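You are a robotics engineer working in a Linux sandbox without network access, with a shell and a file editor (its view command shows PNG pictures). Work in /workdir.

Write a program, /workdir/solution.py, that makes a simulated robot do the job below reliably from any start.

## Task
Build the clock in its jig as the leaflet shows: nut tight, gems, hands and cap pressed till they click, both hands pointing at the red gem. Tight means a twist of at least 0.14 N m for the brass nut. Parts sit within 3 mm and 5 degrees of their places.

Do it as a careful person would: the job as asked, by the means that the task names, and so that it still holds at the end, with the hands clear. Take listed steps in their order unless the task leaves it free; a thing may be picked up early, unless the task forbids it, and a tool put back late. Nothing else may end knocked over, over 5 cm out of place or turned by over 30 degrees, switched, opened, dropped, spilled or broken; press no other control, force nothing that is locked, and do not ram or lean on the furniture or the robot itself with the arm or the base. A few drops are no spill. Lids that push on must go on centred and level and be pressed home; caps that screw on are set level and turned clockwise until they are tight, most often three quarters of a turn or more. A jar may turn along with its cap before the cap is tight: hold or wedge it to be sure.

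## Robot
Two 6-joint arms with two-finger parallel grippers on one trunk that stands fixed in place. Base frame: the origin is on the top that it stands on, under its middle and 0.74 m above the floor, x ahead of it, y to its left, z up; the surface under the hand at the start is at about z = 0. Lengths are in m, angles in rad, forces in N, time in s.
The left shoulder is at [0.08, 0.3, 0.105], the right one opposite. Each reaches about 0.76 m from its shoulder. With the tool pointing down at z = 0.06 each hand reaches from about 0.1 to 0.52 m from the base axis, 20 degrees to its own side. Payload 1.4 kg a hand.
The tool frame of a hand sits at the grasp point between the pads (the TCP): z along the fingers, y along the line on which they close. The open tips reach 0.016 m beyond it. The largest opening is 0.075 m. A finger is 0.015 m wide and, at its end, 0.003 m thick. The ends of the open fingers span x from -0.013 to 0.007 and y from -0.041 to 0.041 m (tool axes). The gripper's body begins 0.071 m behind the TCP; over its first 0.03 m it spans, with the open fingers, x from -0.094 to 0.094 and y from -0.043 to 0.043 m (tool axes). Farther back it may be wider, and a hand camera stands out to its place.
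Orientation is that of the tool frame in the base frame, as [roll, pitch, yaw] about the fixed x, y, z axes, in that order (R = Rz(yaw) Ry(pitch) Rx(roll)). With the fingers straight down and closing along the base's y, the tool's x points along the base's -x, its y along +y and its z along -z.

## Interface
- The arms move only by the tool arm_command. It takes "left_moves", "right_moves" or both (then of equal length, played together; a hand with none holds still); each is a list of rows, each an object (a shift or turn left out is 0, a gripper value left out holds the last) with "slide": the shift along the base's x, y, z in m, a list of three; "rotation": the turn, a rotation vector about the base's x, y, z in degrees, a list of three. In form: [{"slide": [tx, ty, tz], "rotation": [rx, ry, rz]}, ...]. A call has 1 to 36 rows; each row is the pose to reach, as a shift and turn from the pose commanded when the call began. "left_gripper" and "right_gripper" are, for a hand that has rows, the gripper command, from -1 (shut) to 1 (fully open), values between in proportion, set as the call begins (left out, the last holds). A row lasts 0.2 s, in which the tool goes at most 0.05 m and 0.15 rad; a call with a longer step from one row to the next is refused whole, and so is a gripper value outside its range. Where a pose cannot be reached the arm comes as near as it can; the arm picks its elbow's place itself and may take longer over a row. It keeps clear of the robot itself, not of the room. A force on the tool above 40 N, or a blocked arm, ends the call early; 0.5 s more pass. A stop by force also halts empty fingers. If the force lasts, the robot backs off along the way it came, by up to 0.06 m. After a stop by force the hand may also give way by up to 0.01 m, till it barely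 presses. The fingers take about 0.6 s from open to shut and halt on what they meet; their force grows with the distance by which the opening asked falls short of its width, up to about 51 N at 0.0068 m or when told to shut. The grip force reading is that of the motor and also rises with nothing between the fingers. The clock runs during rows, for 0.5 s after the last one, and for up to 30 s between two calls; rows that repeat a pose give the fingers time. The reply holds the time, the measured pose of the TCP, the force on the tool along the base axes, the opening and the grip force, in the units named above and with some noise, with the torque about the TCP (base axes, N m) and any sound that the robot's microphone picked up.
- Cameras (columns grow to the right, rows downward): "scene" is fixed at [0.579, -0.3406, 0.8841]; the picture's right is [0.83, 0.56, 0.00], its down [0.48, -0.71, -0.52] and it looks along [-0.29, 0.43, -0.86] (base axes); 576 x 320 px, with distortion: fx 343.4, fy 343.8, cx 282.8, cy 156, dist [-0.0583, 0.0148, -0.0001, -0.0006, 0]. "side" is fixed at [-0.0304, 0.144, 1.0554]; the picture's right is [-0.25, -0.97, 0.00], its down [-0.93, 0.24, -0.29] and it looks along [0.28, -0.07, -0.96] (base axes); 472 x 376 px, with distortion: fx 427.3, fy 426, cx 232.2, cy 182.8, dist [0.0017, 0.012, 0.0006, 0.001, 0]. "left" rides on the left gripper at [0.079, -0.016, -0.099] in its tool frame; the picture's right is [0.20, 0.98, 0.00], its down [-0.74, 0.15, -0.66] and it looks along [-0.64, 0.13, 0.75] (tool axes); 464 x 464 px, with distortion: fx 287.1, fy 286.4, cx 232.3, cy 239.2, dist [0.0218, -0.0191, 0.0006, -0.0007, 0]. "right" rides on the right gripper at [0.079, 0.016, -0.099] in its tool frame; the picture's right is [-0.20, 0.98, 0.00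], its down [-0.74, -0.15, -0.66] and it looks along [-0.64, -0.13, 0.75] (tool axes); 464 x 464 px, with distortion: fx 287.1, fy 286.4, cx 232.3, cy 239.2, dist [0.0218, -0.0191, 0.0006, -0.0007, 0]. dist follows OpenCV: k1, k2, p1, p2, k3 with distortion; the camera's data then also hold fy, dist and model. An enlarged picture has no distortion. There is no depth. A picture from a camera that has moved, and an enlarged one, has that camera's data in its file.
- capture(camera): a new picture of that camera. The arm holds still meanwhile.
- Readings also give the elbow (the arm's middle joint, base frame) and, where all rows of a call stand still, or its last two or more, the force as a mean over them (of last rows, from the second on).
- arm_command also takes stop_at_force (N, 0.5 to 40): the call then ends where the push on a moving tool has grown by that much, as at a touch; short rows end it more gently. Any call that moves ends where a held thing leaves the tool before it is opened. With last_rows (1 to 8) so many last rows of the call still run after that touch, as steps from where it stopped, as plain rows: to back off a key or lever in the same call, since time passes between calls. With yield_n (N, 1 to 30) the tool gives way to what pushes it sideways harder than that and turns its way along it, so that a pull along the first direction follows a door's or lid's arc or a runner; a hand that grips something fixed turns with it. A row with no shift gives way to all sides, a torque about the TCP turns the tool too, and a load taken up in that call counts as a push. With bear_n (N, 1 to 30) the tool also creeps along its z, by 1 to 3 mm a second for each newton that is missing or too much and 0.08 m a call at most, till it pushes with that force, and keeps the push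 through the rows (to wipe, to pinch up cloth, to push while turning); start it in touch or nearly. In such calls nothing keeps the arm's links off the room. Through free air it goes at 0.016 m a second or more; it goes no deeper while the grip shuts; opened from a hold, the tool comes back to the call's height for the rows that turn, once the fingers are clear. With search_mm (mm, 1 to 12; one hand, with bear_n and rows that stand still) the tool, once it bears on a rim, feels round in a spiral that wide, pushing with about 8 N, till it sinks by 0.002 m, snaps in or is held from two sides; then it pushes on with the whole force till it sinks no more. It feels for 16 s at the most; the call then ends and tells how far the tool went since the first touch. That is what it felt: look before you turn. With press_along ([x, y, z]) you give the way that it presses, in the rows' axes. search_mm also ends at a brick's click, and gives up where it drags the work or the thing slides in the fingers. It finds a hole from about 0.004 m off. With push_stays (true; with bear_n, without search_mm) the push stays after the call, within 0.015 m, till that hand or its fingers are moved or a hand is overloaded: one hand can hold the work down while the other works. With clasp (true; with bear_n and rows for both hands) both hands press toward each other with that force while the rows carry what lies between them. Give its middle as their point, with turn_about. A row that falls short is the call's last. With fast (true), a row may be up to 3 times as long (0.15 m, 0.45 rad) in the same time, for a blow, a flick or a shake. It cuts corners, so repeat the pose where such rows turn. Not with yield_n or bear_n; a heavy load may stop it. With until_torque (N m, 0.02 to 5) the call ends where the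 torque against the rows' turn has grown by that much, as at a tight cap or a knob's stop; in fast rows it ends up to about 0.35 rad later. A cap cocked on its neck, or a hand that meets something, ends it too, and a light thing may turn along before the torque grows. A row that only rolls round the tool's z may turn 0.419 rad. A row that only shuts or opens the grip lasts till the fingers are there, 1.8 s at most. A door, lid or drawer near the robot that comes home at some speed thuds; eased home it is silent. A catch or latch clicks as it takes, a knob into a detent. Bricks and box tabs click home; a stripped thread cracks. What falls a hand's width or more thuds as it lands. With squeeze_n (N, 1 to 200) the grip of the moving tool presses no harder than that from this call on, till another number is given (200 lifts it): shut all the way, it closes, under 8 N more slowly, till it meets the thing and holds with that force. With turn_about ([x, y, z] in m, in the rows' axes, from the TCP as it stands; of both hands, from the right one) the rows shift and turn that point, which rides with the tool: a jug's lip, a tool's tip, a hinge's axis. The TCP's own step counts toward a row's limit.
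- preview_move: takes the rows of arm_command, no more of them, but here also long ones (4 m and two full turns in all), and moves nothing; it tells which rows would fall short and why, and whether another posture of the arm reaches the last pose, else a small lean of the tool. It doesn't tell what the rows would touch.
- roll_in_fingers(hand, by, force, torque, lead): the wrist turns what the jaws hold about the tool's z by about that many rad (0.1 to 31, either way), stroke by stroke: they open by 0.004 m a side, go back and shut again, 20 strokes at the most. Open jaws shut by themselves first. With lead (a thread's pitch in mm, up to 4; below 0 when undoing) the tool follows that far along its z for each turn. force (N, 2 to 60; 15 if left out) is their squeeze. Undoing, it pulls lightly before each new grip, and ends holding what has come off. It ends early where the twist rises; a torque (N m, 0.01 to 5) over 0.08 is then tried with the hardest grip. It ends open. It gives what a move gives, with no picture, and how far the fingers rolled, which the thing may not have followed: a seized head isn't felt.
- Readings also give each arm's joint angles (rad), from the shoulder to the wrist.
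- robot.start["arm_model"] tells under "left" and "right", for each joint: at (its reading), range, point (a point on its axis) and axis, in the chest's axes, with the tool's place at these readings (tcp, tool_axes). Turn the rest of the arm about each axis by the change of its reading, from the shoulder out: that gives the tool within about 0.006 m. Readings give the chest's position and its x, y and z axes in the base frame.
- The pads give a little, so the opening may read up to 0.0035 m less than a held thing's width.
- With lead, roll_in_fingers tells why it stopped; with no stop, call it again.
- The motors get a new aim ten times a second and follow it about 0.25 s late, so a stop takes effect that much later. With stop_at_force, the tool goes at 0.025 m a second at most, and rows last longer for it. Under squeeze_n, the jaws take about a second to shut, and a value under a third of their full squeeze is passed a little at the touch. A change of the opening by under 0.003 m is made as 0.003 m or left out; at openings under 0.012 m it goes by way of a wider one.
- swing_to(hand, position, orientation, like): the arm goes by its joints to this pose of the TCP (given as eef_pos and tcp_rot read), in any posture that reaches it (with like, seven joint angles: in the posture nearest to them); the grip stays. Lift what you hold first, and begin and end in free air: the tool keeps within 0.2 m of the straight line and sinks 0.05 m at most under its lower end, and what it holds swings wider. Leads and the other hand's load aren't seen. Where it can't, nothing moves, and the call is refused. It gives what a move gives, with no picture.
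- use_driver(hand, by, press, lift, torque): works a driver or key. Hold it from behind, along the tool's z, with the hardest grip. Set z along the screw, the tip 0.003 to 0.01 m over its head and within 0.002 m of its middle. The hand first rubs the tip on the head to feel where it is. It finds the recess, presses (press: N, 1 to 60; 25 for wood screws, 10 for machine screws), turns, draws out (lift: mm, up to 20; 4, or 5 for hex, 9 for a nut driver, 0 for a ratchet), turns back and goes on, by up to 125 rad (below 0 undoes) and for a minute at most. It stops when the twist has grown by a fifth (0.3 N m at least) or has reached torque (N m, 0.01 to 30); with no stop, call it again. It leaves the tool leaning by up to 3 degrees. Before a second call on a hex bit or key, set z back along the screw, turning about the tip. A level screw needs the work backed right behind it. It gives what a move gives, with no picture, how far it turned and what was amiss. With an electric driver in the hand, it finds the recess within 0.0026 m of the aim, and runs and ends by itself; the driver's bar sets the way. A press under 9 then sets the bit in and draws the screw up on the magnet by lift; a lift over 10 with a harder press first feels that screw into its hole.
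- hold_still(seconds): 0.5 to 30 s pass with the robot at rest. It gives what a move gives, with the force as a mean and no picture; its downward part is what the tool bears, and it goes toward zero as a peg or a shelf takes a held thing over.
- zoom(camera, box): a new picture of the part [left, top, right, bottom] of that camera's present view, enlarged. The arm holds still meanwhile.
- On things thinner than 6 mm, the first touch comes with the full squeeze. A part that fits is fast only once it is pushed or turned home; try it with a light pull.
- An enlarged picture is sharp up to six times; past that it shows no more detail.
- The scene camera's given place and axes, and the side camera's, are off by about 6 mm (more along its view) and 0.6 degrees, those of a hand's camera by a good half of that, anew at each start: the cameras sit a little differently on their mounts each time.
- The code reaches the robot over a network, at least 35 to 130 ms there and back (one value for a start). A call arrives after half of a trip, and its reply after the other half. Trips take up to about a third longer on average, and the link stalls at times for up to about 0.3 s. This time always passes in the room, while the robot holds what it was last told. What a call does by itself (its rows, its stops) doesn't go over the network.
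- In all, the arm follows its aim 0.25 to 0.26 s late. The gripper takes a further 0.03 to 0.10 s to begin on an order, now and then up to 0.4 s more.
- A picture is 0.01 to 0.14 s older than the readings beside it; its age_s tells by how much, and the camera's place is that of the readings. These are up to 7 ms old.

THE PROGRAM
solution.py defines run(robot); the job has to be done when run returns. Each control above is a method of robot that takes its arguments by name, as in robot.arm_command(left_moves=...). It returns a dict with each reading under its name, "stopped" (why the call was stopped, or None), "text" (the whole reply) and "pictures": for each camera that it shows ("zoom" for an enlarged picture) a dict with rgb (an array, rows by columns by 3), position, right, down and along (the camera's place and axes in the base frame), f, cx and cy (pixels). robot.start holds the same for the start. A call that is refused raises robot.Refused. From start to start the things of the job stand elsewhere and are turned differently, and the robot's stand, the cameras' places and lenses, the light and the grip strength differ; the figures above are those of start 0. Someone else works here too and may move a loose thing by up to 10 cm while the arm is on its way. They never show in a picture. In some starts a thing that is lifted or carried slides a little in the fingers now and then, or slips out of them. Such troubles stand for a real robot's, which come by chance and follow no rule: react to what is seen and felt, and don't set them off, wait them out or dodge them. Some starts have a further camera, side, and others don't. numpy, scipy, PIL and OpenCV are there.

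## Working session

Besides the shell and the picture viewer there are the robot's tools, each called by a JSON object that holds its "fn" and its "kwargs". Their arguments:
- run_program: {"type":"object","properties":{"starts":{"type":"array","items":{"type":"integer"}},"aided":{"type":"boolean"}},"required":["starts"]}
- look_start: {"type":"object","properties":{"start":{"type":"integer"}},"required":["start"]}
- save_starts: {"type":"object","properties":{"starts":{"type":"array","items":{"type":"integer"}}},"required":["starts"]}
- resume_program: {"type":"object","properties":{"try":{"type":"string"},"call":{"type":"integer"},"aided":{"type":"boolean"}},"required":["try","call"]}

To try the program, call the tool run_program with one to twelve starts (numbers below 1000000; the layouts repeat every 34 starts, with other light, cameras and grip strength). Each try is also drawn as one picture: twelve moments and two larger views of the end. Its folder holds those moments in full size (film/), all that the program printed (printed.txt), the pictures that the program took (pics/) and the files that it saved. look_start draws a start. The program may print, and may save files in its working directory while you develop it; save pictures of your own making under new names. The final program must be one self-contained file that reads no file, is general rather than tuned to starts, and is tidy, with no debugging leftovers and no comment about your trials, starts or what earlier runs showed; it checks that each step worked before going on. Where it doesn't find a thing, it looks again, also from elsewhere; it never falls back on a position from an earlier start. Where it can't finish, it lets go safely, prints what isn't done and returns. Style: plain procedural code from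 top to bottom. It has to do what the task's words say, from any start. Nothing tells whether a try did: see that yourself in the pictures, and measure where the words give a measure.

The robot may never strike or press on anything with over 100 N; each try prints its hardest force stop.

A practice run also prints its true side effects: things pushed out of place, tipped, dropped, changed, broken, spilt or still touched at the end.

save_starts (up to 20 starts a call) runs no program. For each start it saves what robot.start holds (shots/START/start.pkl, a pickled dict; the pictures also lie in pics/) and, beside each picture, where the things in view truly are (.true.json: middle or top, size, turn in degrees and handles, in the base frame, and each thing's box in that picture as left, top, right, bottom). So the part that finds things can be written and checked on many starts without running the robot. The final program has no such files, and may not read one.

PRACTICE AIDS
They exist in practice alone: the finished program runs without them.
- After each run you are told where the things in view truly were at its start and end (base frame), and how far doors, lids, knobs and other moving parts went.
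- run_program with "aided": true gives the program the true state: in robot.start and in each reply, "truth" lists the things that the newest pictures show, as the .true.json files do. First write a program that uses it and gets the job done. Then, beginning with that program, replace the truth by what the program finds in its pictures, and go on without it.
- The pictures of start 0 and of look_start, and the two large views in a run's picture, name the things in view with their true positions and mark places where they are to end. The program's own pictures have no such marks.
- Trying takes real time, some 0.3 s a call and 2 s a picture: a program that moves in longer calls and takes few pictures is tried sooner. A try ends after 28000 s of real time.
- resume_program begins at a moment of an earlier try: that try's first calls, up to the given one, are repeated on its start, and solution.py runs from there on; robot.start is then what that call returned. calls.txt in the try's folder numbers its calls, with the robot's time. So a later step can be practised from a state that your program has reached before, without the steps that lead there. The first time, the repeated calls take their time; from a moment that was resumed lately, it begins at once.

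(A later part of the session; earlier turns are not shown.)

```bash
cd /workdir; cat src/45_small* src/50_search*
```

```text
# ---------------------------------------------------------------- finding the small parts

GEMS = ("red gem", "blue gem", "green gem", "pink gem", "gem")  # the last is one whose colour does not show
TUMBLING = GEMS + ("cap",)
POINTED = ("movement", "hour hand", "minute hand")
# The tilts in degrees at which the parts may rest.
SMALL = {**dict.fromkeys(POINTED + ("rubber washer", "steel washer", "nut"), [0]), **dict.fromkeys(GEMS, [0, 31, 90, 118, 134, 180]),
         "cap": [0, 90, 125, 180]}
# The colours by which parts are first spotted, with the least and most square mm of it and the kinds that it may be.
SEEDS = {"label": (150, 1000, ["movement"]), "rubber": (200, 700, ["rubber washer"]), "steel": (100, 500, ["steel washer"]),
         "black": (150, 900, ["hour hand"]), "pale": (150, 900, ["minute hand"]), "purple": (12, 200, ["cap"]),
         **{kind.split()[0]: (12, 300, [kind]) for kind in GEMS[:4]}, "brass": (50, 700, ["nut", "cap", "gem"])}

false_sightings = []


def waist(kind):
    """The middle of the band by which the part is gripped, in its own frame."""
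    return UP * {"movement": 25, "rubber washer": 2, "steel washer": 1}.get(kind, 4) * MM


def centre(thing):
    return placed(thing.T, waist(thing.kind))


def floor_map():
    return height_map([thing for thing in things if thing.kind not in SMALL])


def waist_height(kind, rotation, floor, point):
    """How high the waist of the part is when it rests on the floor near the point."""
    in_hole = kind in GEMS and rotation[2, 2] > 0.97 and floor > BOARD_TOP + MM and any(
        np.linalg.norm((placed(tray.T, np.array(TRAY_HOLES) * MM) - point)[:, :2], axis=1).min() < 0.015 for tray in all_of("tray"))
    return floor + rotation[2] @ waist(kind) - (0 if in_hole else np.min(corners_of(kind) @ rotation[2]))


def by_waist(kind, rotation, point):
    return pose(rotation, point - rotation @ waist(kind))


def floors_behind(view, kind, point, floors):
    """The heights of the floors on which the part may rest if it lies on the line of sight to the point."""
    def under(point, reach=5 * MM):
        return height_at(floors, point + grid([reach, reach, 0], 5 * MM))

    if kind not in TUMBLING:
        return [np.median(under(point)) if kind == "movement" else under(point).max()]
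    if kind == "cap" and abs(height_at(floors, on_plane(view, project(view, point), POST_TOP + 5 * MM)[0]) - POST_TOP) < MM:
        return [POST_TOP]
    met = [floor for floor in np.unique(under(point, 0.03))
           if abs(floor + 7 * MM - point[2]) < 0.026 and floor in under(on_plane(view, project(view, point), floor + 7 * MM))]
    return met or [np.median(under(point))]


def ways_to_rest(view, kind, point, floors, like=None):
    """The poses in which the part may lie on the line of sight to the point; for a clock hand, turned about like that pose."""
    turns = [turn(UP * yaw * DEG) @ turn([0, tilt * DEG, 0]) for tilt in SMALL[kind]
             for yaw in range(0, 360, 8 if kind in POINTED else 20 if tilt % 180 else 360)]
    if like is not None and "hand" in kind:
        turns = [R for R in turns if abs(wrap(yaw_of(R) - yaw_of(like))) < 20 * DEG]
    return [by_waist(kind, R, on_plane(view, project(view, point), waist_height(kind, R, floor, point))[0])
            for floor in floors_behind(view, kind, point, floors) for R in turns]


def overlay(view, kind, starts, reach):
    """Slides a drawing of each start over the picture. For each: the share of it that its colours fill, and the pose there."""
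    middle, span = placed(starts[0], waist(kind)), np.linalg.norm(corners_of(kind) - waist(kind), axis=1).max()
    size = pixel_size(view, middle)
    grain = max(min(span / 26, 1 * MM), reach / 60)
    zoom = size / grain
    half, slide = int(1.3 * span / size * zoom) + 4, int(reach / size * zoom) + 1
    offsets = np.arange(-half - slide, half + slide + 1) / zoom
    pixels = (project(view, middle) + np.stack(np.meshgrid(offsets, offsets), -1)).astype(np.float32)
    rgb = cv2.remap(cv2.GaussianBlur(view.rgb, (0, 0), 0.4 / min(zoom, 1)), pixels, None, cv2.INTER_LINEAR, borderMode=cv2.BORDER_REPLICATE)
    counts = cv2.remap(open_pixels(view), pixels, None, cv2.INTER_NEAREST)
    colours = sorted({piece.colour for piece in SHAPES[kind]} - {None})
    if counts.any():
        rgb[counts == 0] = np.median(rgb[counts > 0], axis=0)
    window = 2 * [int(0.022 / grain)]
    likes = [likeness(rgb, colour, window) for colour in colours]
    glare = np.clip(rgb.min(-1) - 2, -1, 0)
    if kind in TUMBLING:
        glare = 1.5 * likeness(rgb, "pale", window) * np.clip(4 * rgb.mean(-1) - 4.4, 0, 1) - 1
    votes = [np.clip(4 * (like - min(np.percentile(like * counts, 72 if reach and kind in TUMBLING else 50), 0.5)) - 1, glare, 1) * counts for like in likes]
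    results = []
    for T in starts:
        drawing, anchor = np.zeros((2 * half + 1, 2 * half + 1), np.uint8), placed(T, waist(kind))
        from_above = (view.eye - anchor) @ T[:3, 2] > 0
        for piece in SHAPES[kind] if from_above else [piece for piece in SHAPES[kind][::-1] if piece.planes is not None]:
            corners = ((project(view, placed(T, piece.points)) - project(view, anchor)) * zoom * 0.97 + half) * 16
            cv2.fillConvexPoly(drawing, cv2.convexHull(corners.astype(np.int32)), (colours + [None]).index(piece.colour) + 1, cv2.LINE_8, 4)
        total = 0
        for i, vote in enumerate(votes):
            region = (drawing == i + 1).astype(np.float32)
            ring = cv2.dilate(region, np.ones((5, 5), np.uint8)) - region
            total = total + cv2.matchTemplate(vote, region, cv2.TM_CCORR) - cv2.matchTemplate(np.maximum(vote, 0), ring, cv2.TM_CCORR)
        best = np.array(np.unravel_index(total.argmax(), total.shape)[::-1])
        results.append((total.max(), np.sum((drawing > 0) & (drawing <= len(colours))), shifted(T, view.T[:3, :2] @ (best - slide) * size / zoom)))
    area = max(np.mean([area for _, area, _ in results]), 1)
    return sorted(((total / area, T) for total, _, T in results), key=lambda entry: -entry[0])


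def trace(view, kind, starts, reach):
    """Slides the outline of a clock hand over the picture's sharp edges, turning it a little. Gives what overlay gives."""
    turned = [T @ level((0, 0, 0), a * DEG) for T in starts for a in (-2.7, 0, 2.7)]
    return match(view, SHAPES[kind], turned, grid([reach, reach, 0], 0.8 * MM), 0.8 * MM, 100, contrast)


def grounded(view, found, floors):
    """The found pose, slid along the line of sight onto the likeliest floor."""
    point, R = centre(found), found.T[:3, :3]
    doubt = 2 * MM + 10 * pixel_size(view, point)
    options = []
    for floor in np.unique(height_at(floors, point + grid([0.024, 0.024, 0], 3 * MM))):
        moved = on_plane(view, project(view, point), waist_height(found.kind, R, floor, point))[0]
        over = np.any(height_at(floors, moved + grid([3 * MM, 3 * MM, 0], 3 * MM)) == floor)
        options.append((((moved[2] - point[2]) / doubt) ** 2 + 12 * (not over) - min(floor, 0.05) / (6 * MM), moved))
    return by_waist(found.kind, R, min(options, key=lambda option: option[0])[1])


def fit_small(view, kind, T, slack, reach, axes=np.eye(3), expected=None, size_doubt=0.01, plain=False):
    """Fits the part about its waist; plain: to edges of any colour. The score tells how well its colours fill its outline."""
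    offset = pose(None, waist(kind))
    shape = [Record(colour=None if plain else piece.colour, points=piece.points - waist(kind),
                    planes=None if piece.planes is None else piece.planes @ offset) for piece in SHAPES[kind]]
    found = fit([view], shape, T @ offset, slack, reach, axes, 200, None if expected is None else expected @ offset, size_doubt)
    found.T, found.kind = found.T @ inverse(offset), kind
    found.score = overlay(view, kind, [found.T], 0)[0][0]
    return found


def kind_by_dome(view, T):
    """The kind of the gem at T by the colour of its dome, or "gem" where that is in doubt."""
    dome = np.concatenate([circle(r * MM, z * MM) for r, z in ((7.1, 9.6), (6.2, 11.4), (4.6, 13), (2, 13.4))])
    points = placed(T, dome[~blocked(placed(inverse(T), view.eye), dome, SHAPES["gem"], -0.05 * MM)])
    points = points[in_sight(view, points)]
    rgb = sample(view, project(view, points)[None]) if len(points) else np.ones((1, 1, 3))
    rgb = rgb[likeness(rgb, "jewel") > 0.6]
    if len(rgb) < max(5, 0.3 * len(points)):
        return "gem"
    red, green, blue = np.median(rgb / rgb.max(1, keepdims=True), axis=0)
    if red < max(green, blue):
        return "green gem" if green > blue else "blue gem"
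    paleness, doubt = 2 * blue - green - 0.54, 0.11 * np.sin(min(tilt_of(T), np.pi / 2))
    if paleness > doubt or any(thing.fixed for thing in all_of("red gem")):
        return "pink gem"
    return "red gem" if paleness < -doubt else "gem"


def both_ways_round(view, T, floor):
    """The two poses of the movement on the floor in which its label shows as it does at T."""
    label = SHAPES["movement"][1].points.mean(0)
    seen = on_plane(view, project(view, placed(T, label)), floor + label[2])[0]
    return [level(seen, yaw_of(T) + half) @ pose(None, -label) for half in (0, np.pi)]


def locate(view, kind, starts, reach, floors):
    """The best fit of a resting part that lies within reach of one of these poses, or None. sunk: how far under its floor it seems."""
    sharp = pixel_size(view, starts[0][:3, 3]) < 0.35 * MM
    shiny = sharp and kind in TUMBLING
    ranked = trace(view, kind, starts, reach) if sharp and "hand" in kind else overlay(view, kind, starts, reach)
    if ranked[0][0] < (-0.5 if shiny else 0.12):
        return None
    tilt = 4 * DEG if sharp and kind not in POINTED else 0.5 * DEG
    tries = [(T, tilt, 0.0) for _, T in ranked[:3 if sharp else 1]]
    if kind == "movement":
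        tries += [(T, tilt, 0.0) for T in both_ways_round(view, ranked[0][1], starts[0][2, 3])]
    if shiny:
        ranked = overlay(view, kind, ways_to_rest(view, kind, placed(ranked[0][1], waist(kind)), floors), 6 * MM)
        by_tilt_and_floor = {(round(tilt_of(T), 2), round(placed(inverse(view.T) @ T, waist(kind))[2], 3)): T
                             for score, T in ranked[::-1] if score > ranked[0][0] - 0.5}
        tries = [(T, 0.4 * DEG, 0.0) for T in [ranked[1][1], *by_tilt_and_floor.values()]] + [(ranked[0][1], 6 * DEG, 0.15)]
    fits = [(fit_small(view, kind, T, [free, free, 10 * DEG] + [4 * MM if sharp else 1 * MM] * 3, (2.2 if kind in POINTED else 1.5) * MM,
                       size_doubt=0.005, plain=shiny), handicap) for T, free, handicap in tries]
    found = max(fits, key=lambda entry: entry[0].quality + 0.6 * entry[0].score - entry[1])[0]
    resting = grounded(view, found, floors)
    slack = [0.4 * DEG if shiny else 0.3 * tilt] * 2 + [10 * DEG, 8 * MM, 8 * MM, (2.5 if sharp else 1) * MM]
    found = fit_small(view, kind, found.T if sharp else resting, slack, 1.2 * MM, expected=resting, size_doubt=0.01 if sharp else 0.025, plain=shiny)
    found.sunk = (resting - found.T)[2] @ [*waist(kind), 1]
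    if shiny and abs(found.sunk) > 5 * MM:
        found.T, found.sunk, found.quality = resting, 0.0, found.quality - 0.15
    if kind in GEMS:
        found.kind = kind_by_dome(view, found.T)
    if shiny:
        least, fill = 0.68 if centre(found)[2] > BASE_TOP and found.kind not in GEMS[:4] else 0.5, 0.0
    else:
        least, fill = 0.25 if kind in GEMS[:4] + ("cap",) else 0.55 if "hand" in kind and not sharp else 0.45, 0.15
    return found if found.quality > least and found.score > fill and share_in_sight(view, SHAPES[kind], found.T) > (0.5 if sharp else 0.7) else None


def examine(view, thing, reach, floors):
    """The part that a close view shows within reach of the thing, or None. Gems and the cap may have been taken for each other."""
    kinds = [thing.kind] if thing.kind not in TUMBLING else ["gem"] if all_of("cap") and thing.kind != "cap" else ["gem", "cap"]
    fits = [locate(view, kind, ways_to_rest(view, kind, centre(thing), floors, thing.T), reach, floors) for kind in kinds]
    return max((found for found in fits if found and found.quality > 0.4), key=lambda found: found.quality + 0.5 * found.score, default=None)


def noted_near(view, point, radius):
    """The parts that are noted close to the line of sight to the point."""
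    ray = unit(point - view.eye)
    return [thing for thing in things if thing.kind in SMALL and any(
        np.linalg.norm(np.cross(placed(thing.T, piece.points.mean(0)) - view.eye, ray)) < radius for piece in SHAPES[thing.kind])]


def find_small(views, fallen=()):
    """Notes the parts that the views show, going by the clearest sightings first. Only the fallen kinds are sought on the clock."""
    def wanted(kinds):
        return [kind for kind in kinds if kind in GEMS or not all_of(kind)]

    floors = floor_map()
    seeds = [(colour == "brass", pixel_size(view, seed) / unit(view.eye - seed)[2], view, kinds, seed) for view in views
             for colour, (least, most, kinds) in SEEDS.items() if wanted(kinds)
             for seed in patches(view, colour, 0.016, least, most) if pixel_size(view, seed) < 1.15 * MM]
    for only_brass, _, view, kinds, seed in sorted(seeds, key=lambda entry: entry[:2]):
        highest = 0.05 if set(kinds) & set(fallen) else 0.02
        by_leaflet = only_brass and seed[0] > the("base").T[0, 3] + 0.16
        if by_leaflet or height_at(floors, seed) > highest or noted_near(view, seed, 11 * MM) and kinds != ["movement"]:
            continue
        fits = [locate(view, kind, ways_to_rest(view, kind, seed, floors), 0.036 if kind in POINTED else 0.007, floors) for kind in wanted(kinds)]
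        found = max(filter(None, fits), key=lambda found: found.quality + found.score, default=None)
        if found and found.kind == "movement":
            for shaft_taken_for_a_part in noted_near(view, centre(found), 12 * MM):
                forget(shaft_taken_for_a_part)
        if not found or found.T[2, 3] > highest + 0.015 or noted_near(view, centre(found), 9 * MM):
            continue
        mistaken = sum(np.linalg.norm(centre(found) - place) < 0.012 for place in false_sightings) > 1
        if not mistaken and (found.quality > 0.38 or found.T[2, 3] < 0.035):
            note("gem" if only_brass and found.kind == "cap" else found.kind, shifted(found.T, found.sunk * UP))


# ---------------------------------------------------------------- looking round

surveyed = []
fallen = set()


def look_from_above(hand, point, aside=0.0):
    """A view of the point, or None where the arm doesn't get to one."""
    T = viewpoint(hand, point, room_around(things), aside=aside)
    if T is None:
        return None
    try:
        park(partner(hand))
        travel(hand, T)
    except Trouble as trouble:
        print(f"looking round: {trouble}")
        log("TROUBLE", "looking", trouble)
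        rise(hand, 0.03)
        return None
    return take(hand)


def search(kinds, near, seen=(), within=1.0, spacing=0.31):
    """Looks over the table, nearest to a point first, till one more thing of these kinds is noted."""
    spots, floors = [0.28, the("base").T[1, 3], 0] + grid([0.24, 0.44, 0], 0.04), floor_map()
    spots[:, 2] = height_at(floors, spots)
    spots = spots[(spots[:, 2] < 0.05) & (np.linalg.norm((spots - near)[:, :2], axis=1) < within)]
    views, known = list(seen), len(loose(*kinds))
    while len(loose(*kinds)) == known:
        for view in views:
            sight = spots - view.eye
            well_seen = in_sight(view, spots, 8 * MM) & (np.linalg.norm(sight, axis=1) < spacing) & (unit(sight) @ view.T[:3, 2] > 0.8)
            spots = spots[~well_seen | hidden(floors, view.eye, spots + 4 * MM * UP)]
        if not len(spots):
            return False
        spots = spots[np.argsort(np.linalg.norm((spots - near)[:, :2], axis=1))]
        spot, spots = spots[0], spots[1:]
        hand = min(HANDS, key=lambda hand: abs(np.linalg.norm(spot - ARM_BASE[hand]) - 0.25))
        views = list(filter(None, [look_from_above(hand, spot)]))
        for kind in set(kinds) & set(LARGE):
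            find_large(views, kind, LEVEL)
        find_small(views, set(kinds) & fallen)
        log("search", kinds, spot / MM, len(views), [(thing.kind, where(thing.T)) for thing in loose(*kinds)])
    return True


def survey():
    """Calibrates both arms and their cameras, and notes where everything lies."""
    for hand in HANDS:
        mount_given[hand] = inverse(read_pose[hand]) @ camera_pose(robot.start["pictures"][hand])
        first = view_of(hand, robot.start["pictures"][hand])
        lenses[hand] = Record(K=first.K, dist=first.dist, size=np.array(first.rgb.shape[1::-1]))
        follow(hand, [shifted(tool(hand), [-0.03, 0, 0.15 - tool(hand)[2, 3]])], gap=FULL_GAP)
    views = []
    for hand, bearings in (("right", (-10, 30, 70)), ("left", (-70, -30, 10, 50))):
        for bearing in np.array(bearings) * DEG:
            travel(hand, pose(hand_turn(bearing, 3 * DEG), placed(level(ARM_BASE[hand], bearing), [0.21, 0, 0.175])))
            views.append(take(hand))
        own = views[-len(bearings):]
        learn_colour_cast(own)
        find_fingers([refreshed(view) for view in own])
        if hand == "right":
            park(hand)
    for kind in ("base", "tray", "dial"):
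        find_large([refreshed(view) for view in views], kind, ROUGH)
    base = the("base").T[:3, 3]
    # Only points to aim the cameras at: what the sweep did not show is first looked for beside the jig, then searched for everywhere.
    dial = the("dial").T[:3, 3] if all_of("dial") else base + [0.04, 0.27, 0.03]
    tray = the("tray").T[:3, 3] + TRAY_TOP * UP if all_of("tray") else base + [-0.04, -0.23, 0]
    board = base + [0.12, -0.24, BOARD_TOP]
    for hand, point, aside in (("left", dial, 50), ("left", dial, -40), ("left", base + BASE_TOP * UP, 50), ("left", base + BASE_TOP * UP, -50),
                               ("left", tray, 0), ("left", board, 0), ("right", base + BASE_TOP * UP, 0), ("right", tray, -50),
                               ("right", tray, 50), ("right", board, 0), ("right", board + [-0.09, -0.13, 0], 0)):
        views += filter(None, [look_from_above(hand, point, aside * DEG)])
    take_bearings(views, (0.03, 6 * MM))
    for kind, near in (("dial", dial), ("tray", tray), ("board", board)):
        if not all_of(kind):
            find_large(views[7:], kind, LEVEL)
    take_bearings(views, (3 * MM,))
    for kind, near in (("dial", dial), ("tray", tray), ("board", board)):
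        if not all_of(kind):
            search([kind], near)
    the("base").fixed = True
    find_small(views)
    log("survey", [(thing.kind, where(thing.T)) for thing in things])
    surveyed.extend(views)
```

```bash
cd /workdir; ls runs/046_start152 | head; ls runs/046_start152/pics | wc -l; ls runs/046_start152/pics | head -5;  head -20 runs/046_start152/calls.txt | cut -c1-250; cat m1.py; cat res.py; cat src/../dev.py; cat mk.sh; cat strip.py
```

```text
calls.txt
film
film.png
pics
printed.txt
solution.py
1426
000_left.json
000_left.png
000_right.json
000_right.png
000_scene.json
1 1.2 s arm_command
2 2.5 s arm_command
3 5.4 s arm_command
4 5.5 s capture
5 9.2 s arm_command
6 9.4 s capture
7 13.0 s arm_command
8 13.2 s capture
9 21.4 s arm_command
10 22.6 s arm_command
11 27.5 s arm_command
12 27.6 s capture
13 31.3 s arm_command
14 31.4 s capture
15 35.1 s arm_command
16 35.3 s capture
17 39.0 s arm_command
18 39.1 s capture
19 47.8 s arm_command
20 48.0 s capture
# m1.py run "[calls]" [size] [cols]: raw pictures
from vis import *
R=state(sys.argv[1]); ims=[]; sz=int(sys.argv[3]) if len(sys.argv)>3 else 320
for n in eval(sys.argv[2],{'P':pictures_of(R)}):
    v=view_at(R,n); ims.append(text(cv2.resize(draw(v,[]),(sz,sz),interpolation=cv2.INTER_AREA),f'{n} {v.camera[0]}'))
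mont(ims,'v/a.png',int(sys.argv[4]) if len(sys.argv)>4 else 5)
# res.py run:call [run:call ...] -> blob.py with the checkpoints, keyed by clock
from vis import *
import zlib,base64
out={}
for a in sys.argv[1:]:
    run,n=a.split(':'); n=int(n); R=state(run,n)
    for c in R.calls[:n]:
        if isinstance(c[2],dict): take_readings(c[2])
    clock=[c[2]['clock'] for c in R.calls[:n] if isinstance(c[2],dict) and 'clock' in c[2]][-1]
    out[clock]=pickle.loads(pickle.dumps({k:globals()[k] for k in ('things','arm_error','mount_error','mount_given','table_colour','opening','lenses','reading','read_pose','trim','holding','fallen','NAME')}))
    print(a,'-> call',len(open(R.dir+'/calls.txt').readlines())-len(R.calls)+n,clock,[(t.kind,t.fixed) for t in things if t.fixed])
open('blob.py','w').write('BLOB=%r\n'%base64.b64encode(zlib.compress(pickle.dumps(out))))
import pickle, time, base64, zlib, traceback
LOG=open('log.txt','w'); REC=open('rec.pkl','wb'); CALLS=[0]; T0=time.time(); T1=[]
def fmt(x):
    if isinstance(x,np.ndarray): return np.round(x,1).tolist() if x.ndim==1 else where(x)
    return round(float(x),2) if isinstance(x,(float,np.floating)) else x
def where(T): return '(%.1f %.1f %.1f y%.1f t%.1f)'%(*T[:3,3]/MM,yaw_of(T)/DEG,tilt_of(T)/DEG)
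def log(*a): print('[%d %ds]'%(CALLS[0],time.time()-T0),*[fmt(x) for x in a],file=LOG,flush=True)
def dm(d): return 'r%s s%s'%(np.round(d[:3]/DEG,1).tolist(),np.round(d[3:]/MM,1).tolist())
def slim(r): return {**r,'pictures':{k:{**p,'rgb':None} for k,p in r.get('pictures',{}).items()}}
plain_call=call
def call(control,**a):
    if CALLS[0]==0 and REC.tell()==0: pickle.dump(robot.start,REC)
    CALLS[0]+=1
    if not T1: T1.append(time.time())
    if time.time()-T1[0]>globals().get('LIMIT',5400): log('TIMEOUT'); raise SystemError('out of real time')
    try: r=plain_call(control,**a)
    except Trouble as e:
        pickle.dump((control,a,str(e)),REC); REC.flush(); log('REFUSED',e); raise
    pickle.dump((control,a,slim(r)),REC); REC.flush()
    extra={k:v for k,v in r.items() if 'cx and cy' not in k and not k.startswith(HANDS+('chest',)) and k not in('text','clock','pictures','truth','arm_model','taken','stops so far') and v is not None}
    for k in r:
        if 'out of reach' in k: extra[k[:20]]=str(r[k])[-70:]
    if extra: log('  >',control,{k:v for k,v in a.items() if 'moves' not in k},extra)
    return r
STATE=('things','fixes','arm_error','mount_error','mount_given','table_colour','opening','lenses','reading','read_pose','trim','holding','fallen','depth_errors','failed_picks','false_sightings','NAME')
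NAME={}
def checkpoint(name):
    log('CHECKPOINT',name); NAME['n']=name if name!='resumed' else NAME.get('n'); pickle.dump({k:globals()[k] for k in STATE},open('state_%d.pkl'%CALLS[0],'wb'))
def resume(r):
    global robot
    robot=r; log('start keys',[k for k in r.start if not k.startswith(HANDS)],r.start.get('clock'))
    st=pickle.loads(zlib.decompress(base64.b64decode(BLOB)))
    key=min(st,key=lambda k:abs(k-r.start.get('clock',k))); s=st[key]
    for k,v in s.items(): globals()[k]=v
    take_readings(r.start); checkpoint('resumed')
def go_on(r):
    resume(r); todo=list(JOB); the('base').fixed=True
    for t in things:
        if t.fixed and t.kind in todo: todo.remove(t.kind)
    try:
        if NAME.get('n')=='nut on': tighten_nut(); checkpoint('nut')
        while todo and todo[0] not in globals().get('UNTIL',()):
            if todo[0] not in globals().get('SKIP',()): do(todo[0]); checkpoint(todo[0])
            todo.pop(0)
    except Trouble as e: log('STOPPED',e); print('stopped',e)
    clear_hands(); print('not done',todo)
plain_run=run
def run(r):
    try: plain_run(r)
    except Exception as e:
        log('CRASH',traceback.format_exc()); print('CRASH',repr(e)[:200],NAME)
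#!/bin/bash
# mk.sh [experiment]: concatenates the sources into solution.py
cd /workdir
if [ -n "$1" ]; then cat src/*.py dev.py "$@" > solution.py; else cat src/*.py > solution.py; fi
python3 -m py_compile solution.py
# strip.py: the sources without the development lines -> final.py
import re,glob
s=''.join(open(f).read() for f in sorted(glob.glob('/workdir/src/*.py')))
s=re.sub(r'except Trouble as trouble:\n( *log\("TROUBLE in set_in")',r'except Trouble:\n\1',s)
s=''.join(l for l in s.splitlines(True) if not re.match(r'\s*(log|checkpoint)\(',l))
assert 'log(' not in s.replace('np.log(','') and 'checkpoint' not in s
open('/workdir/final.py','w').write(s)
```

```bash
cd /workdir; for s in 152 154 158 159 160 150 153; do echo "== $s"; cat runs/046_start$s/printed.txt | cut -c1-150 | uniq -c; wc -l < runs/046_start$s/calls.txt; done; ls runs/046_start152/pics | sed -n '100,130p'; cat runs/046_start152/pics/$(ls runs/046_start152/pics | grep zoom.json | head -1); cat mont.py
```

```text
== 152
      1 rubber washer: the rubber washer is not home
      7 rubber washer: no rubber washer was found
      1 Stopped: the rubber washer could not be set in.
      1 Not done: rubber washer, dial, steel washer, nut, red gem, blue gem, blue gem, blue gem, green gem, green gem, green gem, green gem, pink gem, pink ge
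1891
== 154
      2 green gem: the green gem does not find its way in
      1 Not done: aiming the hour hand at the red gem
1056
== 158
      1 green gem: the green gem does not find its way in
      1 hour hand: the hour hand is not home
      7 hour hand: no hour hand was found
      1 Stopped: the hour hand could not be set in.
      1 Not done: hour hand, minute hand, cap
2714
== 159
      1 red gem: the red gem cannot reach its seat as it is held
      2 blue gem: the blue gem does not find its way in
      8 blue gem: something is in the way of the left hand
      1 blue gem: stopped in row 19 (right hand): the held thing left the tool; the commanded pose is now the measured one
      1 blue gem: no blue gem was found
      2 blue gem: the blue gem could not be gripped
      1 blue gem: no blue gem was found
      1 blue gem: the blue gem could not be gripped
      1 Stopped: the blue gem could not be set in.
      1 Not done: blue gem, green gem, green gem, green gem, green gem, pink gem, pink gem, pink gem, pink gem, hour hand, minute hand, cap
3000
== 160
      1 steel washer: something is in the way of the right hand
      8 nut: no nut was found
      1 Stopped: the nut could not be set in.
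      1 Not done: nut, red gem, blue gem, blue gem, blue gem, green gem, green gem, green gem, green gem, pink gem, pink gem, pink gem, pink gem, hour hand, m
2350
== 150
      1 pink gem: something is in the way of the right hand
      1 The clock is built.
1193
== 153
      1 blue gem: stopped in row 12 (left hand): the held thing left the tool; the commanded pose is now the measured one
      1 minute hand: the blade of the minute hand does not show between the fingers
      1 minute hand: stopped in row 10 (left hand): the held thing left the tool; the commanded pose is now the measured one
      1 The clock is built.
1173
1046_left.png
1048_left.json
1048_left.png
1050_left.json
1050_left.png
1052_left.json
1052_left.png
1054_left.json
1054_left.png
1056_left.json
1056_left.png
1058_left.json
1058_left.png
105_left.json
105_left.png
1060_left.json
1060_left.png
1062_left.json
1062_left.png
1064_left.json
1064_left.png
1066_left.json
1066_left.png
106_zoom.json
106_zoom.png
1070_right.json
1070_right.png
1075_left.json
1075_left.png
1077_left.json
1077_left.png
{"position": [0.098, 0.1659, 0.1794], "right": [-0.1327, 0.9911, 0.0113], "down": [0.7638, 0.0951, 0.6384], "along": [0.6317, 0.0933, -0.7695], "f": 595.5, "cx": 263.2, "cy": 360.5, "age_s": 0.037}import cv2,glob,numpy as np,sys,os
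def mont(fs,out,cols=4,scale=1.0,label=True):
    ims=[]
    for f in fs:
        a=cv2.imread(f) if isinstance(f,str) else f
        if scale!=1: a=cv2.resize(a,None,fx=scale,fy=scale,interpolation=cv2.INTER_AREA if scale<1 else cv2.INTER_CUBIC)
        if label and isinstance(f,str): cv2.putText(a,os.path.basename(f)[:-4],(3,14),0,0.45,(0,255,255),1)
        ims.append(a)
    H=max(a.shape[0] for a in ims); W=max(a.shape[1] for a in ims)
    rows=(len(ims)+cols-1)//cols
    M=np.zeros((rows*H,cols*W,3),np.uint8)
    for i,a in enumerate(ims):
        r,c=divmod(i,cols); M[r*H:r*H+a.shape[0],c*W:c*W+a.shape[1]]=a
    cv2.imwrite(out,M)
if __name__=='__main__':
    out=sys.argv[1]; cols=int(sys.argv[2]); scale=float(sys.argv[3])
    mont(sys.argv[4:],out,cols,scale)
```

```bash
cd /workdir; cat > pm.py <<'E'
# pm.py RUN from to [size] [cols] [filter]: montage of raw pictures of a run -> v/a.png
import sys,glob,os,cv2,numpy as np
run=sys.argv[1]; a,b=int(sys.argv[2]),int(sys.argv[3]); sz=int(sys.argv[4]) if len(sys.argv)>4 else 240; cols=int(sys.argv[5]) if len(sys.argv)>5 else 6
flt=sys.argv[6] if len(sys.argv)>6 else ''
fs=sorted((int(os.path.basename(f).split('_')[0]),f) for f in glob.glob(f'runs/{run}/pics/*.png'))
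fs=[(n,f) for n,f in fs if a<=n<=b and flt in os.path.basename(f)]
ims=[]
for n,f in fs:
    im=cv2.resize(cv2.imread(f),(sz,sz),interpolation=cv2.INTER_AREA); cv2.putText(im,os.path.basename(f)[:-4],(3,14),0,0.45,(0,255,255),1); ims.append(im)
M=np.zeros(((len(ims)+cols-1)//cols*sz,cols*sz,3),np.uint8)
for i,im in enumerate(ims): r,c=divmod(i,cols); M[r*sz:(r+1)*sz,c*sz:(c+1)*sz]=im
cv2.imwrite('v/a.png',M); print(len(ims),M.shape)
E
python3 - <<'E'
import re
L=[l.split() for l in open('/workdir/runs/046_start152/calls.txt')]
print(' '.join(f"{l[0]}:{l[3][0] if l[3]!='arm_command' else '.'}" for l in L[95:230] if l[3]!='arm_command'))
E
python3 pm.py 046_start152 120 185 240 6
```

```text
97:c 98:z 108:c 109:z 111:c 113:c 115:c 117:c 119:c 121:c 123:c 125:c 128:c 130:c 132:c 134:c 136:c 138:c 140:c 144:c 148:c 150:c 155:c 159:c 161:c 166:c 170:c 172:c 174:c 178:c 180:c 184:c 188:c 192:c 194:c 196:c 198:c 202:c 206:c 210:c 212:c 214:c 218:c 221:c 224:c 226:c 229:c
22 (960, 1440, 3)
```

View /workdir/v/a.png

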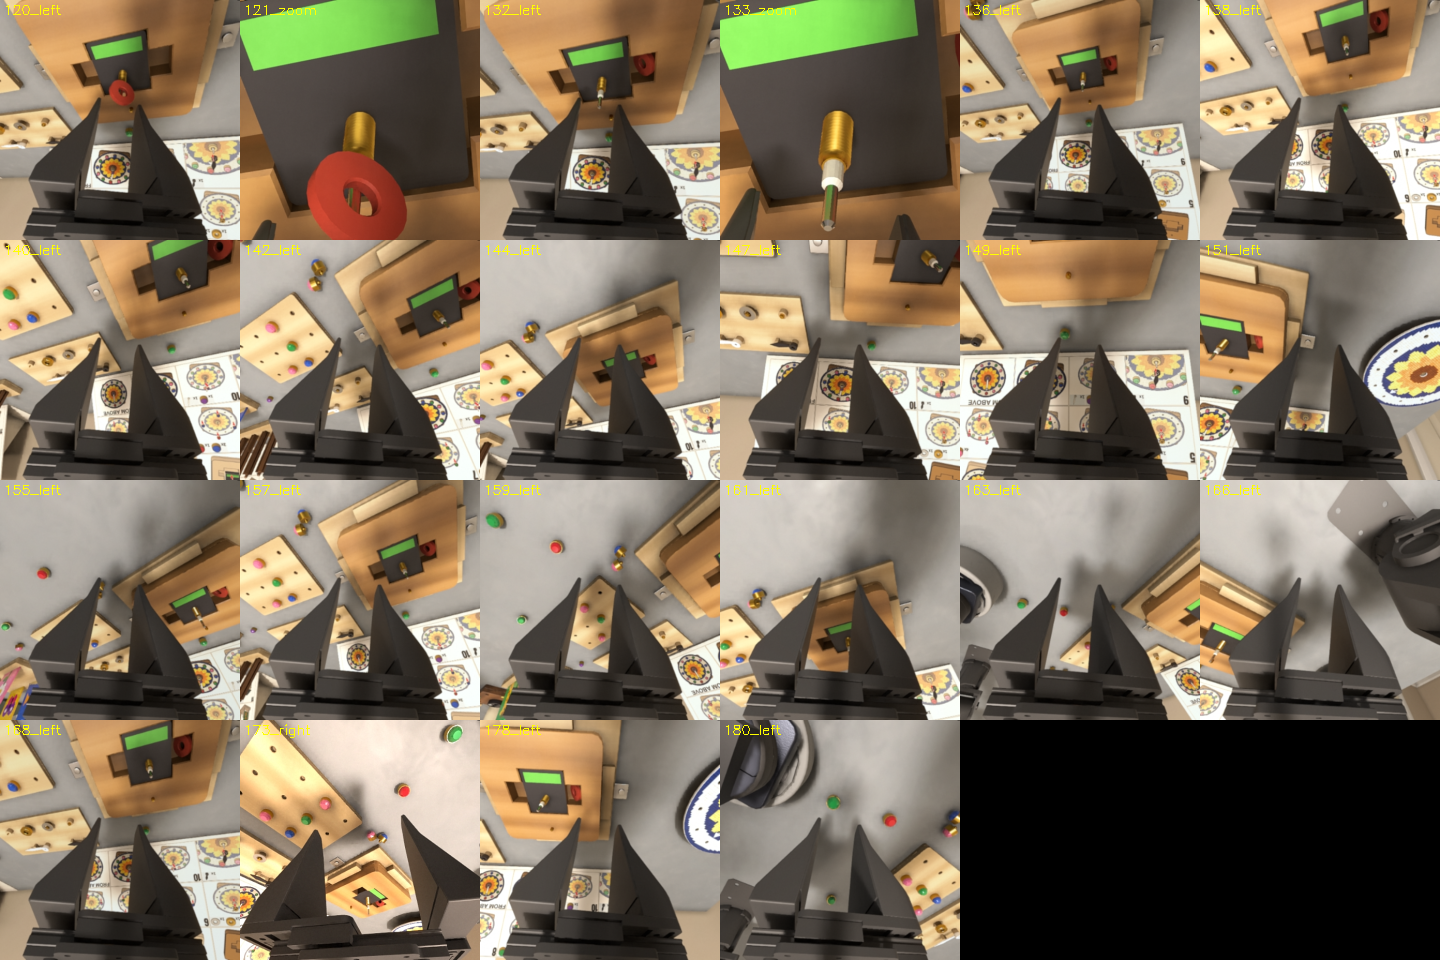

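```bash
cd /workdir; python3 pm.py 046_start152 84 121 320 4; sed -n '78,112p' runs/046_start152/calls.txt | tr '\n' ';'
```

```text
11 (960, 1280, 3)
78 205.8 s arm_command;79 205.9 s capture;80 206.1 s zoom;81 210.9 s arm_command;82 212.2 s arm_command;83 212.3 s capture;84 212.6 s zoom;85 214.1 s arm_command;86 215.3 s arm_command;87 216.8 s arm_command;88 218.1 s arm_command;89 219.3 s arm_command;90 220.8 s arm_command;91 222.7 s arm_command;92 224.2 s arm_command;93 225.8 s arm_command;94 226.0 s zoom;95 227.8 s arm_command;96 229.4 s arm_command;97 229.6 s capture;98 229.8 s zoom;99 231.3 s arm_command;100 232.9 s arm_command;101 234.3 s arm_command;102 235.6 s arm_command;103 236.9 s arm_command;104 239.6 s arm_command;105 241.2 s arm_command;106 242.8 s arm_command;107 244.3 s arm_command;108 244.4 s capture;109 244.6 s zoom;110 248.2 s arm_command;111 248.4 s capture;112 251.2 s arm_command;
```

View /workdir/v/a.png

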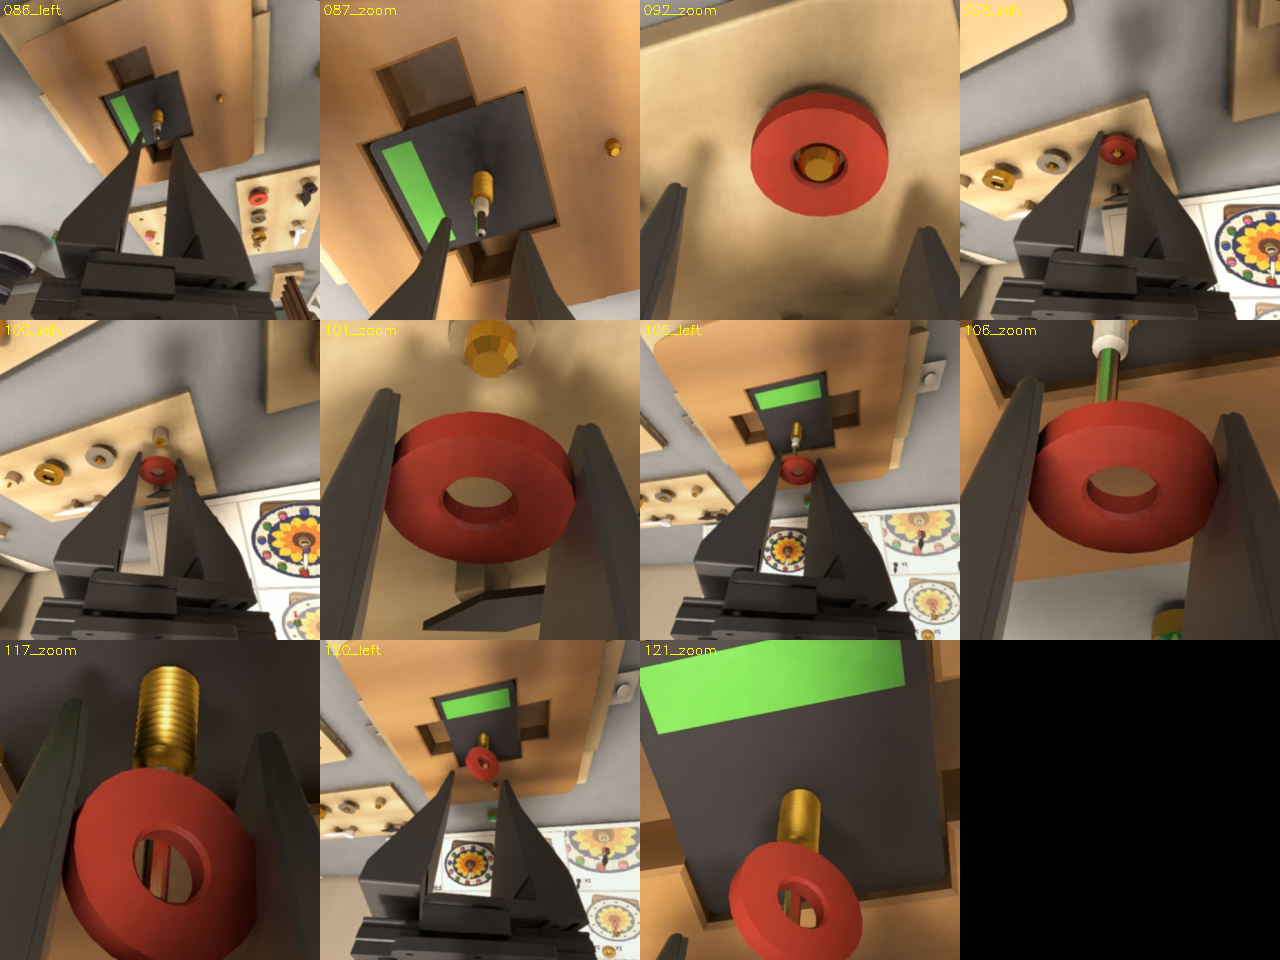

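```bash
cd /workdir; for d in runs/04[125]_start*; do grep -B1 "ring at" $d/log.txt | awk -v d=${d#runs/} '/in hand/{k=$5;q=$0; sub(/.*q /,"",q); split(q,a," "); printf "%s %s q%s s%s | ", d,k,a[1],a[3]} /ring at/{sub(/.*ring at/,""); print}'; done | sort -k2,2 -s | awk '{print}' | cut -c1-100 | awk '{k=$2; printf "%s%s", (k!=p?"\n"k": ":" "), $3"/"$NF; p=k}'; echo; python3 - <<'E'
import glob,os
for s in (154,158):
    fs=sorted((int(os.path.basename(f).split('_')[0]),os.path.basename(f)[:-4]) for f in glob.glob(f'/workdir/runs/046_start{s}/pics/*.png'))
    print(s,len(fs),[f for n,f in fs][-1])
E
python3 pm.py 046_start154 1085 1200 200 8
```

```text
nut: q0.66/0.45 q0.59/0.56 q0.72/0.75 q0.66/0.88 q0.72/0.4 q0.72/0.44 q0.58/0.59 q0.59/0.59 q0.68/0.57 q0.71/0.57 q0.63/0.39 q0.65/0.21 q0.82/0.55 q0.61/1.0 q0.81/0.05 q0.68/0.42 q0.8/0.16 q0.84/0.55 q0.58/0.58 q0.77/0.09 q0.7/0.47 q0.67/0.83 q0.68/0.64 q0.66/0.66 q0.65/0.56 q0.67/0.42 q0.83/0.26 q0.82/0.75
rubber: q0.72/0.48 q0.72/0.85 q0.7/1.02 q0.76/0.08 q0.72/1.08 q0.74/0.78 q0.75/0.23 q0.76/0.44 q0.73/0.78 q0.68/1.21 q0.71/0.04 q0.74/0.54 q0.74/0.13 q0.71/0.69 q0.76/0.56 q0.73/1.28 q0.75/1.59 q0.68/0.33 q0.72/0.99 q0.76/0.42 q0.74/0.48 q0.75/1.64 q0.74/0.74 q0.74/0.92 q0.74/0.38 q0.71/0.52 q0.69/0.6 q0.68/0.34
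steel: q0.71/0.22 q0.75/0.92 q0.77/0.16 q0.73/0.46 q0.76/0.8 q0.76/0.39 q0.76/0.45 q0.77/0.36 q0.72/0.08 q0.82/0.62 q0.78/0.59 q0.74/0.24 q0.74/0.07 q0.78/0.3 q0.74/0.5 q0.73/0.91 q0.76/0.22 q0.76/0.6 q0.77/0.67 q0.76/0.57 q0.78/0.2 q0.72/0.47 q0.75/0.29 q0.78/0.51 q0.7/0.5 q0.76/0.6 q0.71/0.27
154 247 1108_zoom
158 891 2801_left
5 (200, 1600, 3)
```

View /workdir/v/a.png

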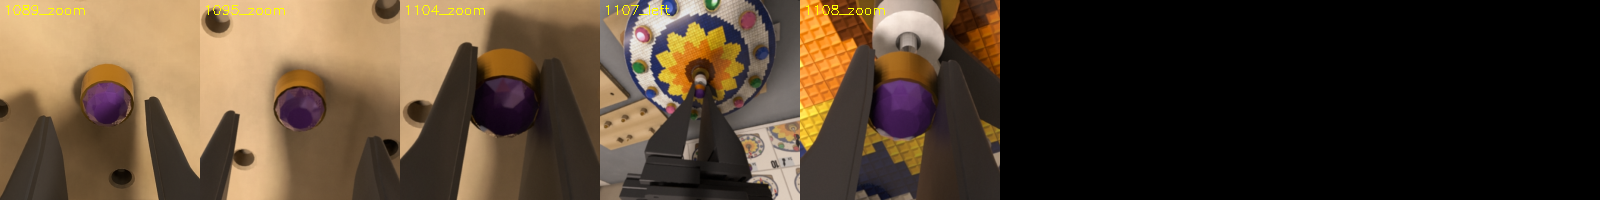

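```bash
cd /workdir; python3 pm.py 046_start154 960 1075 266 6
```

```text
29 (1330, 1596, 3)
```

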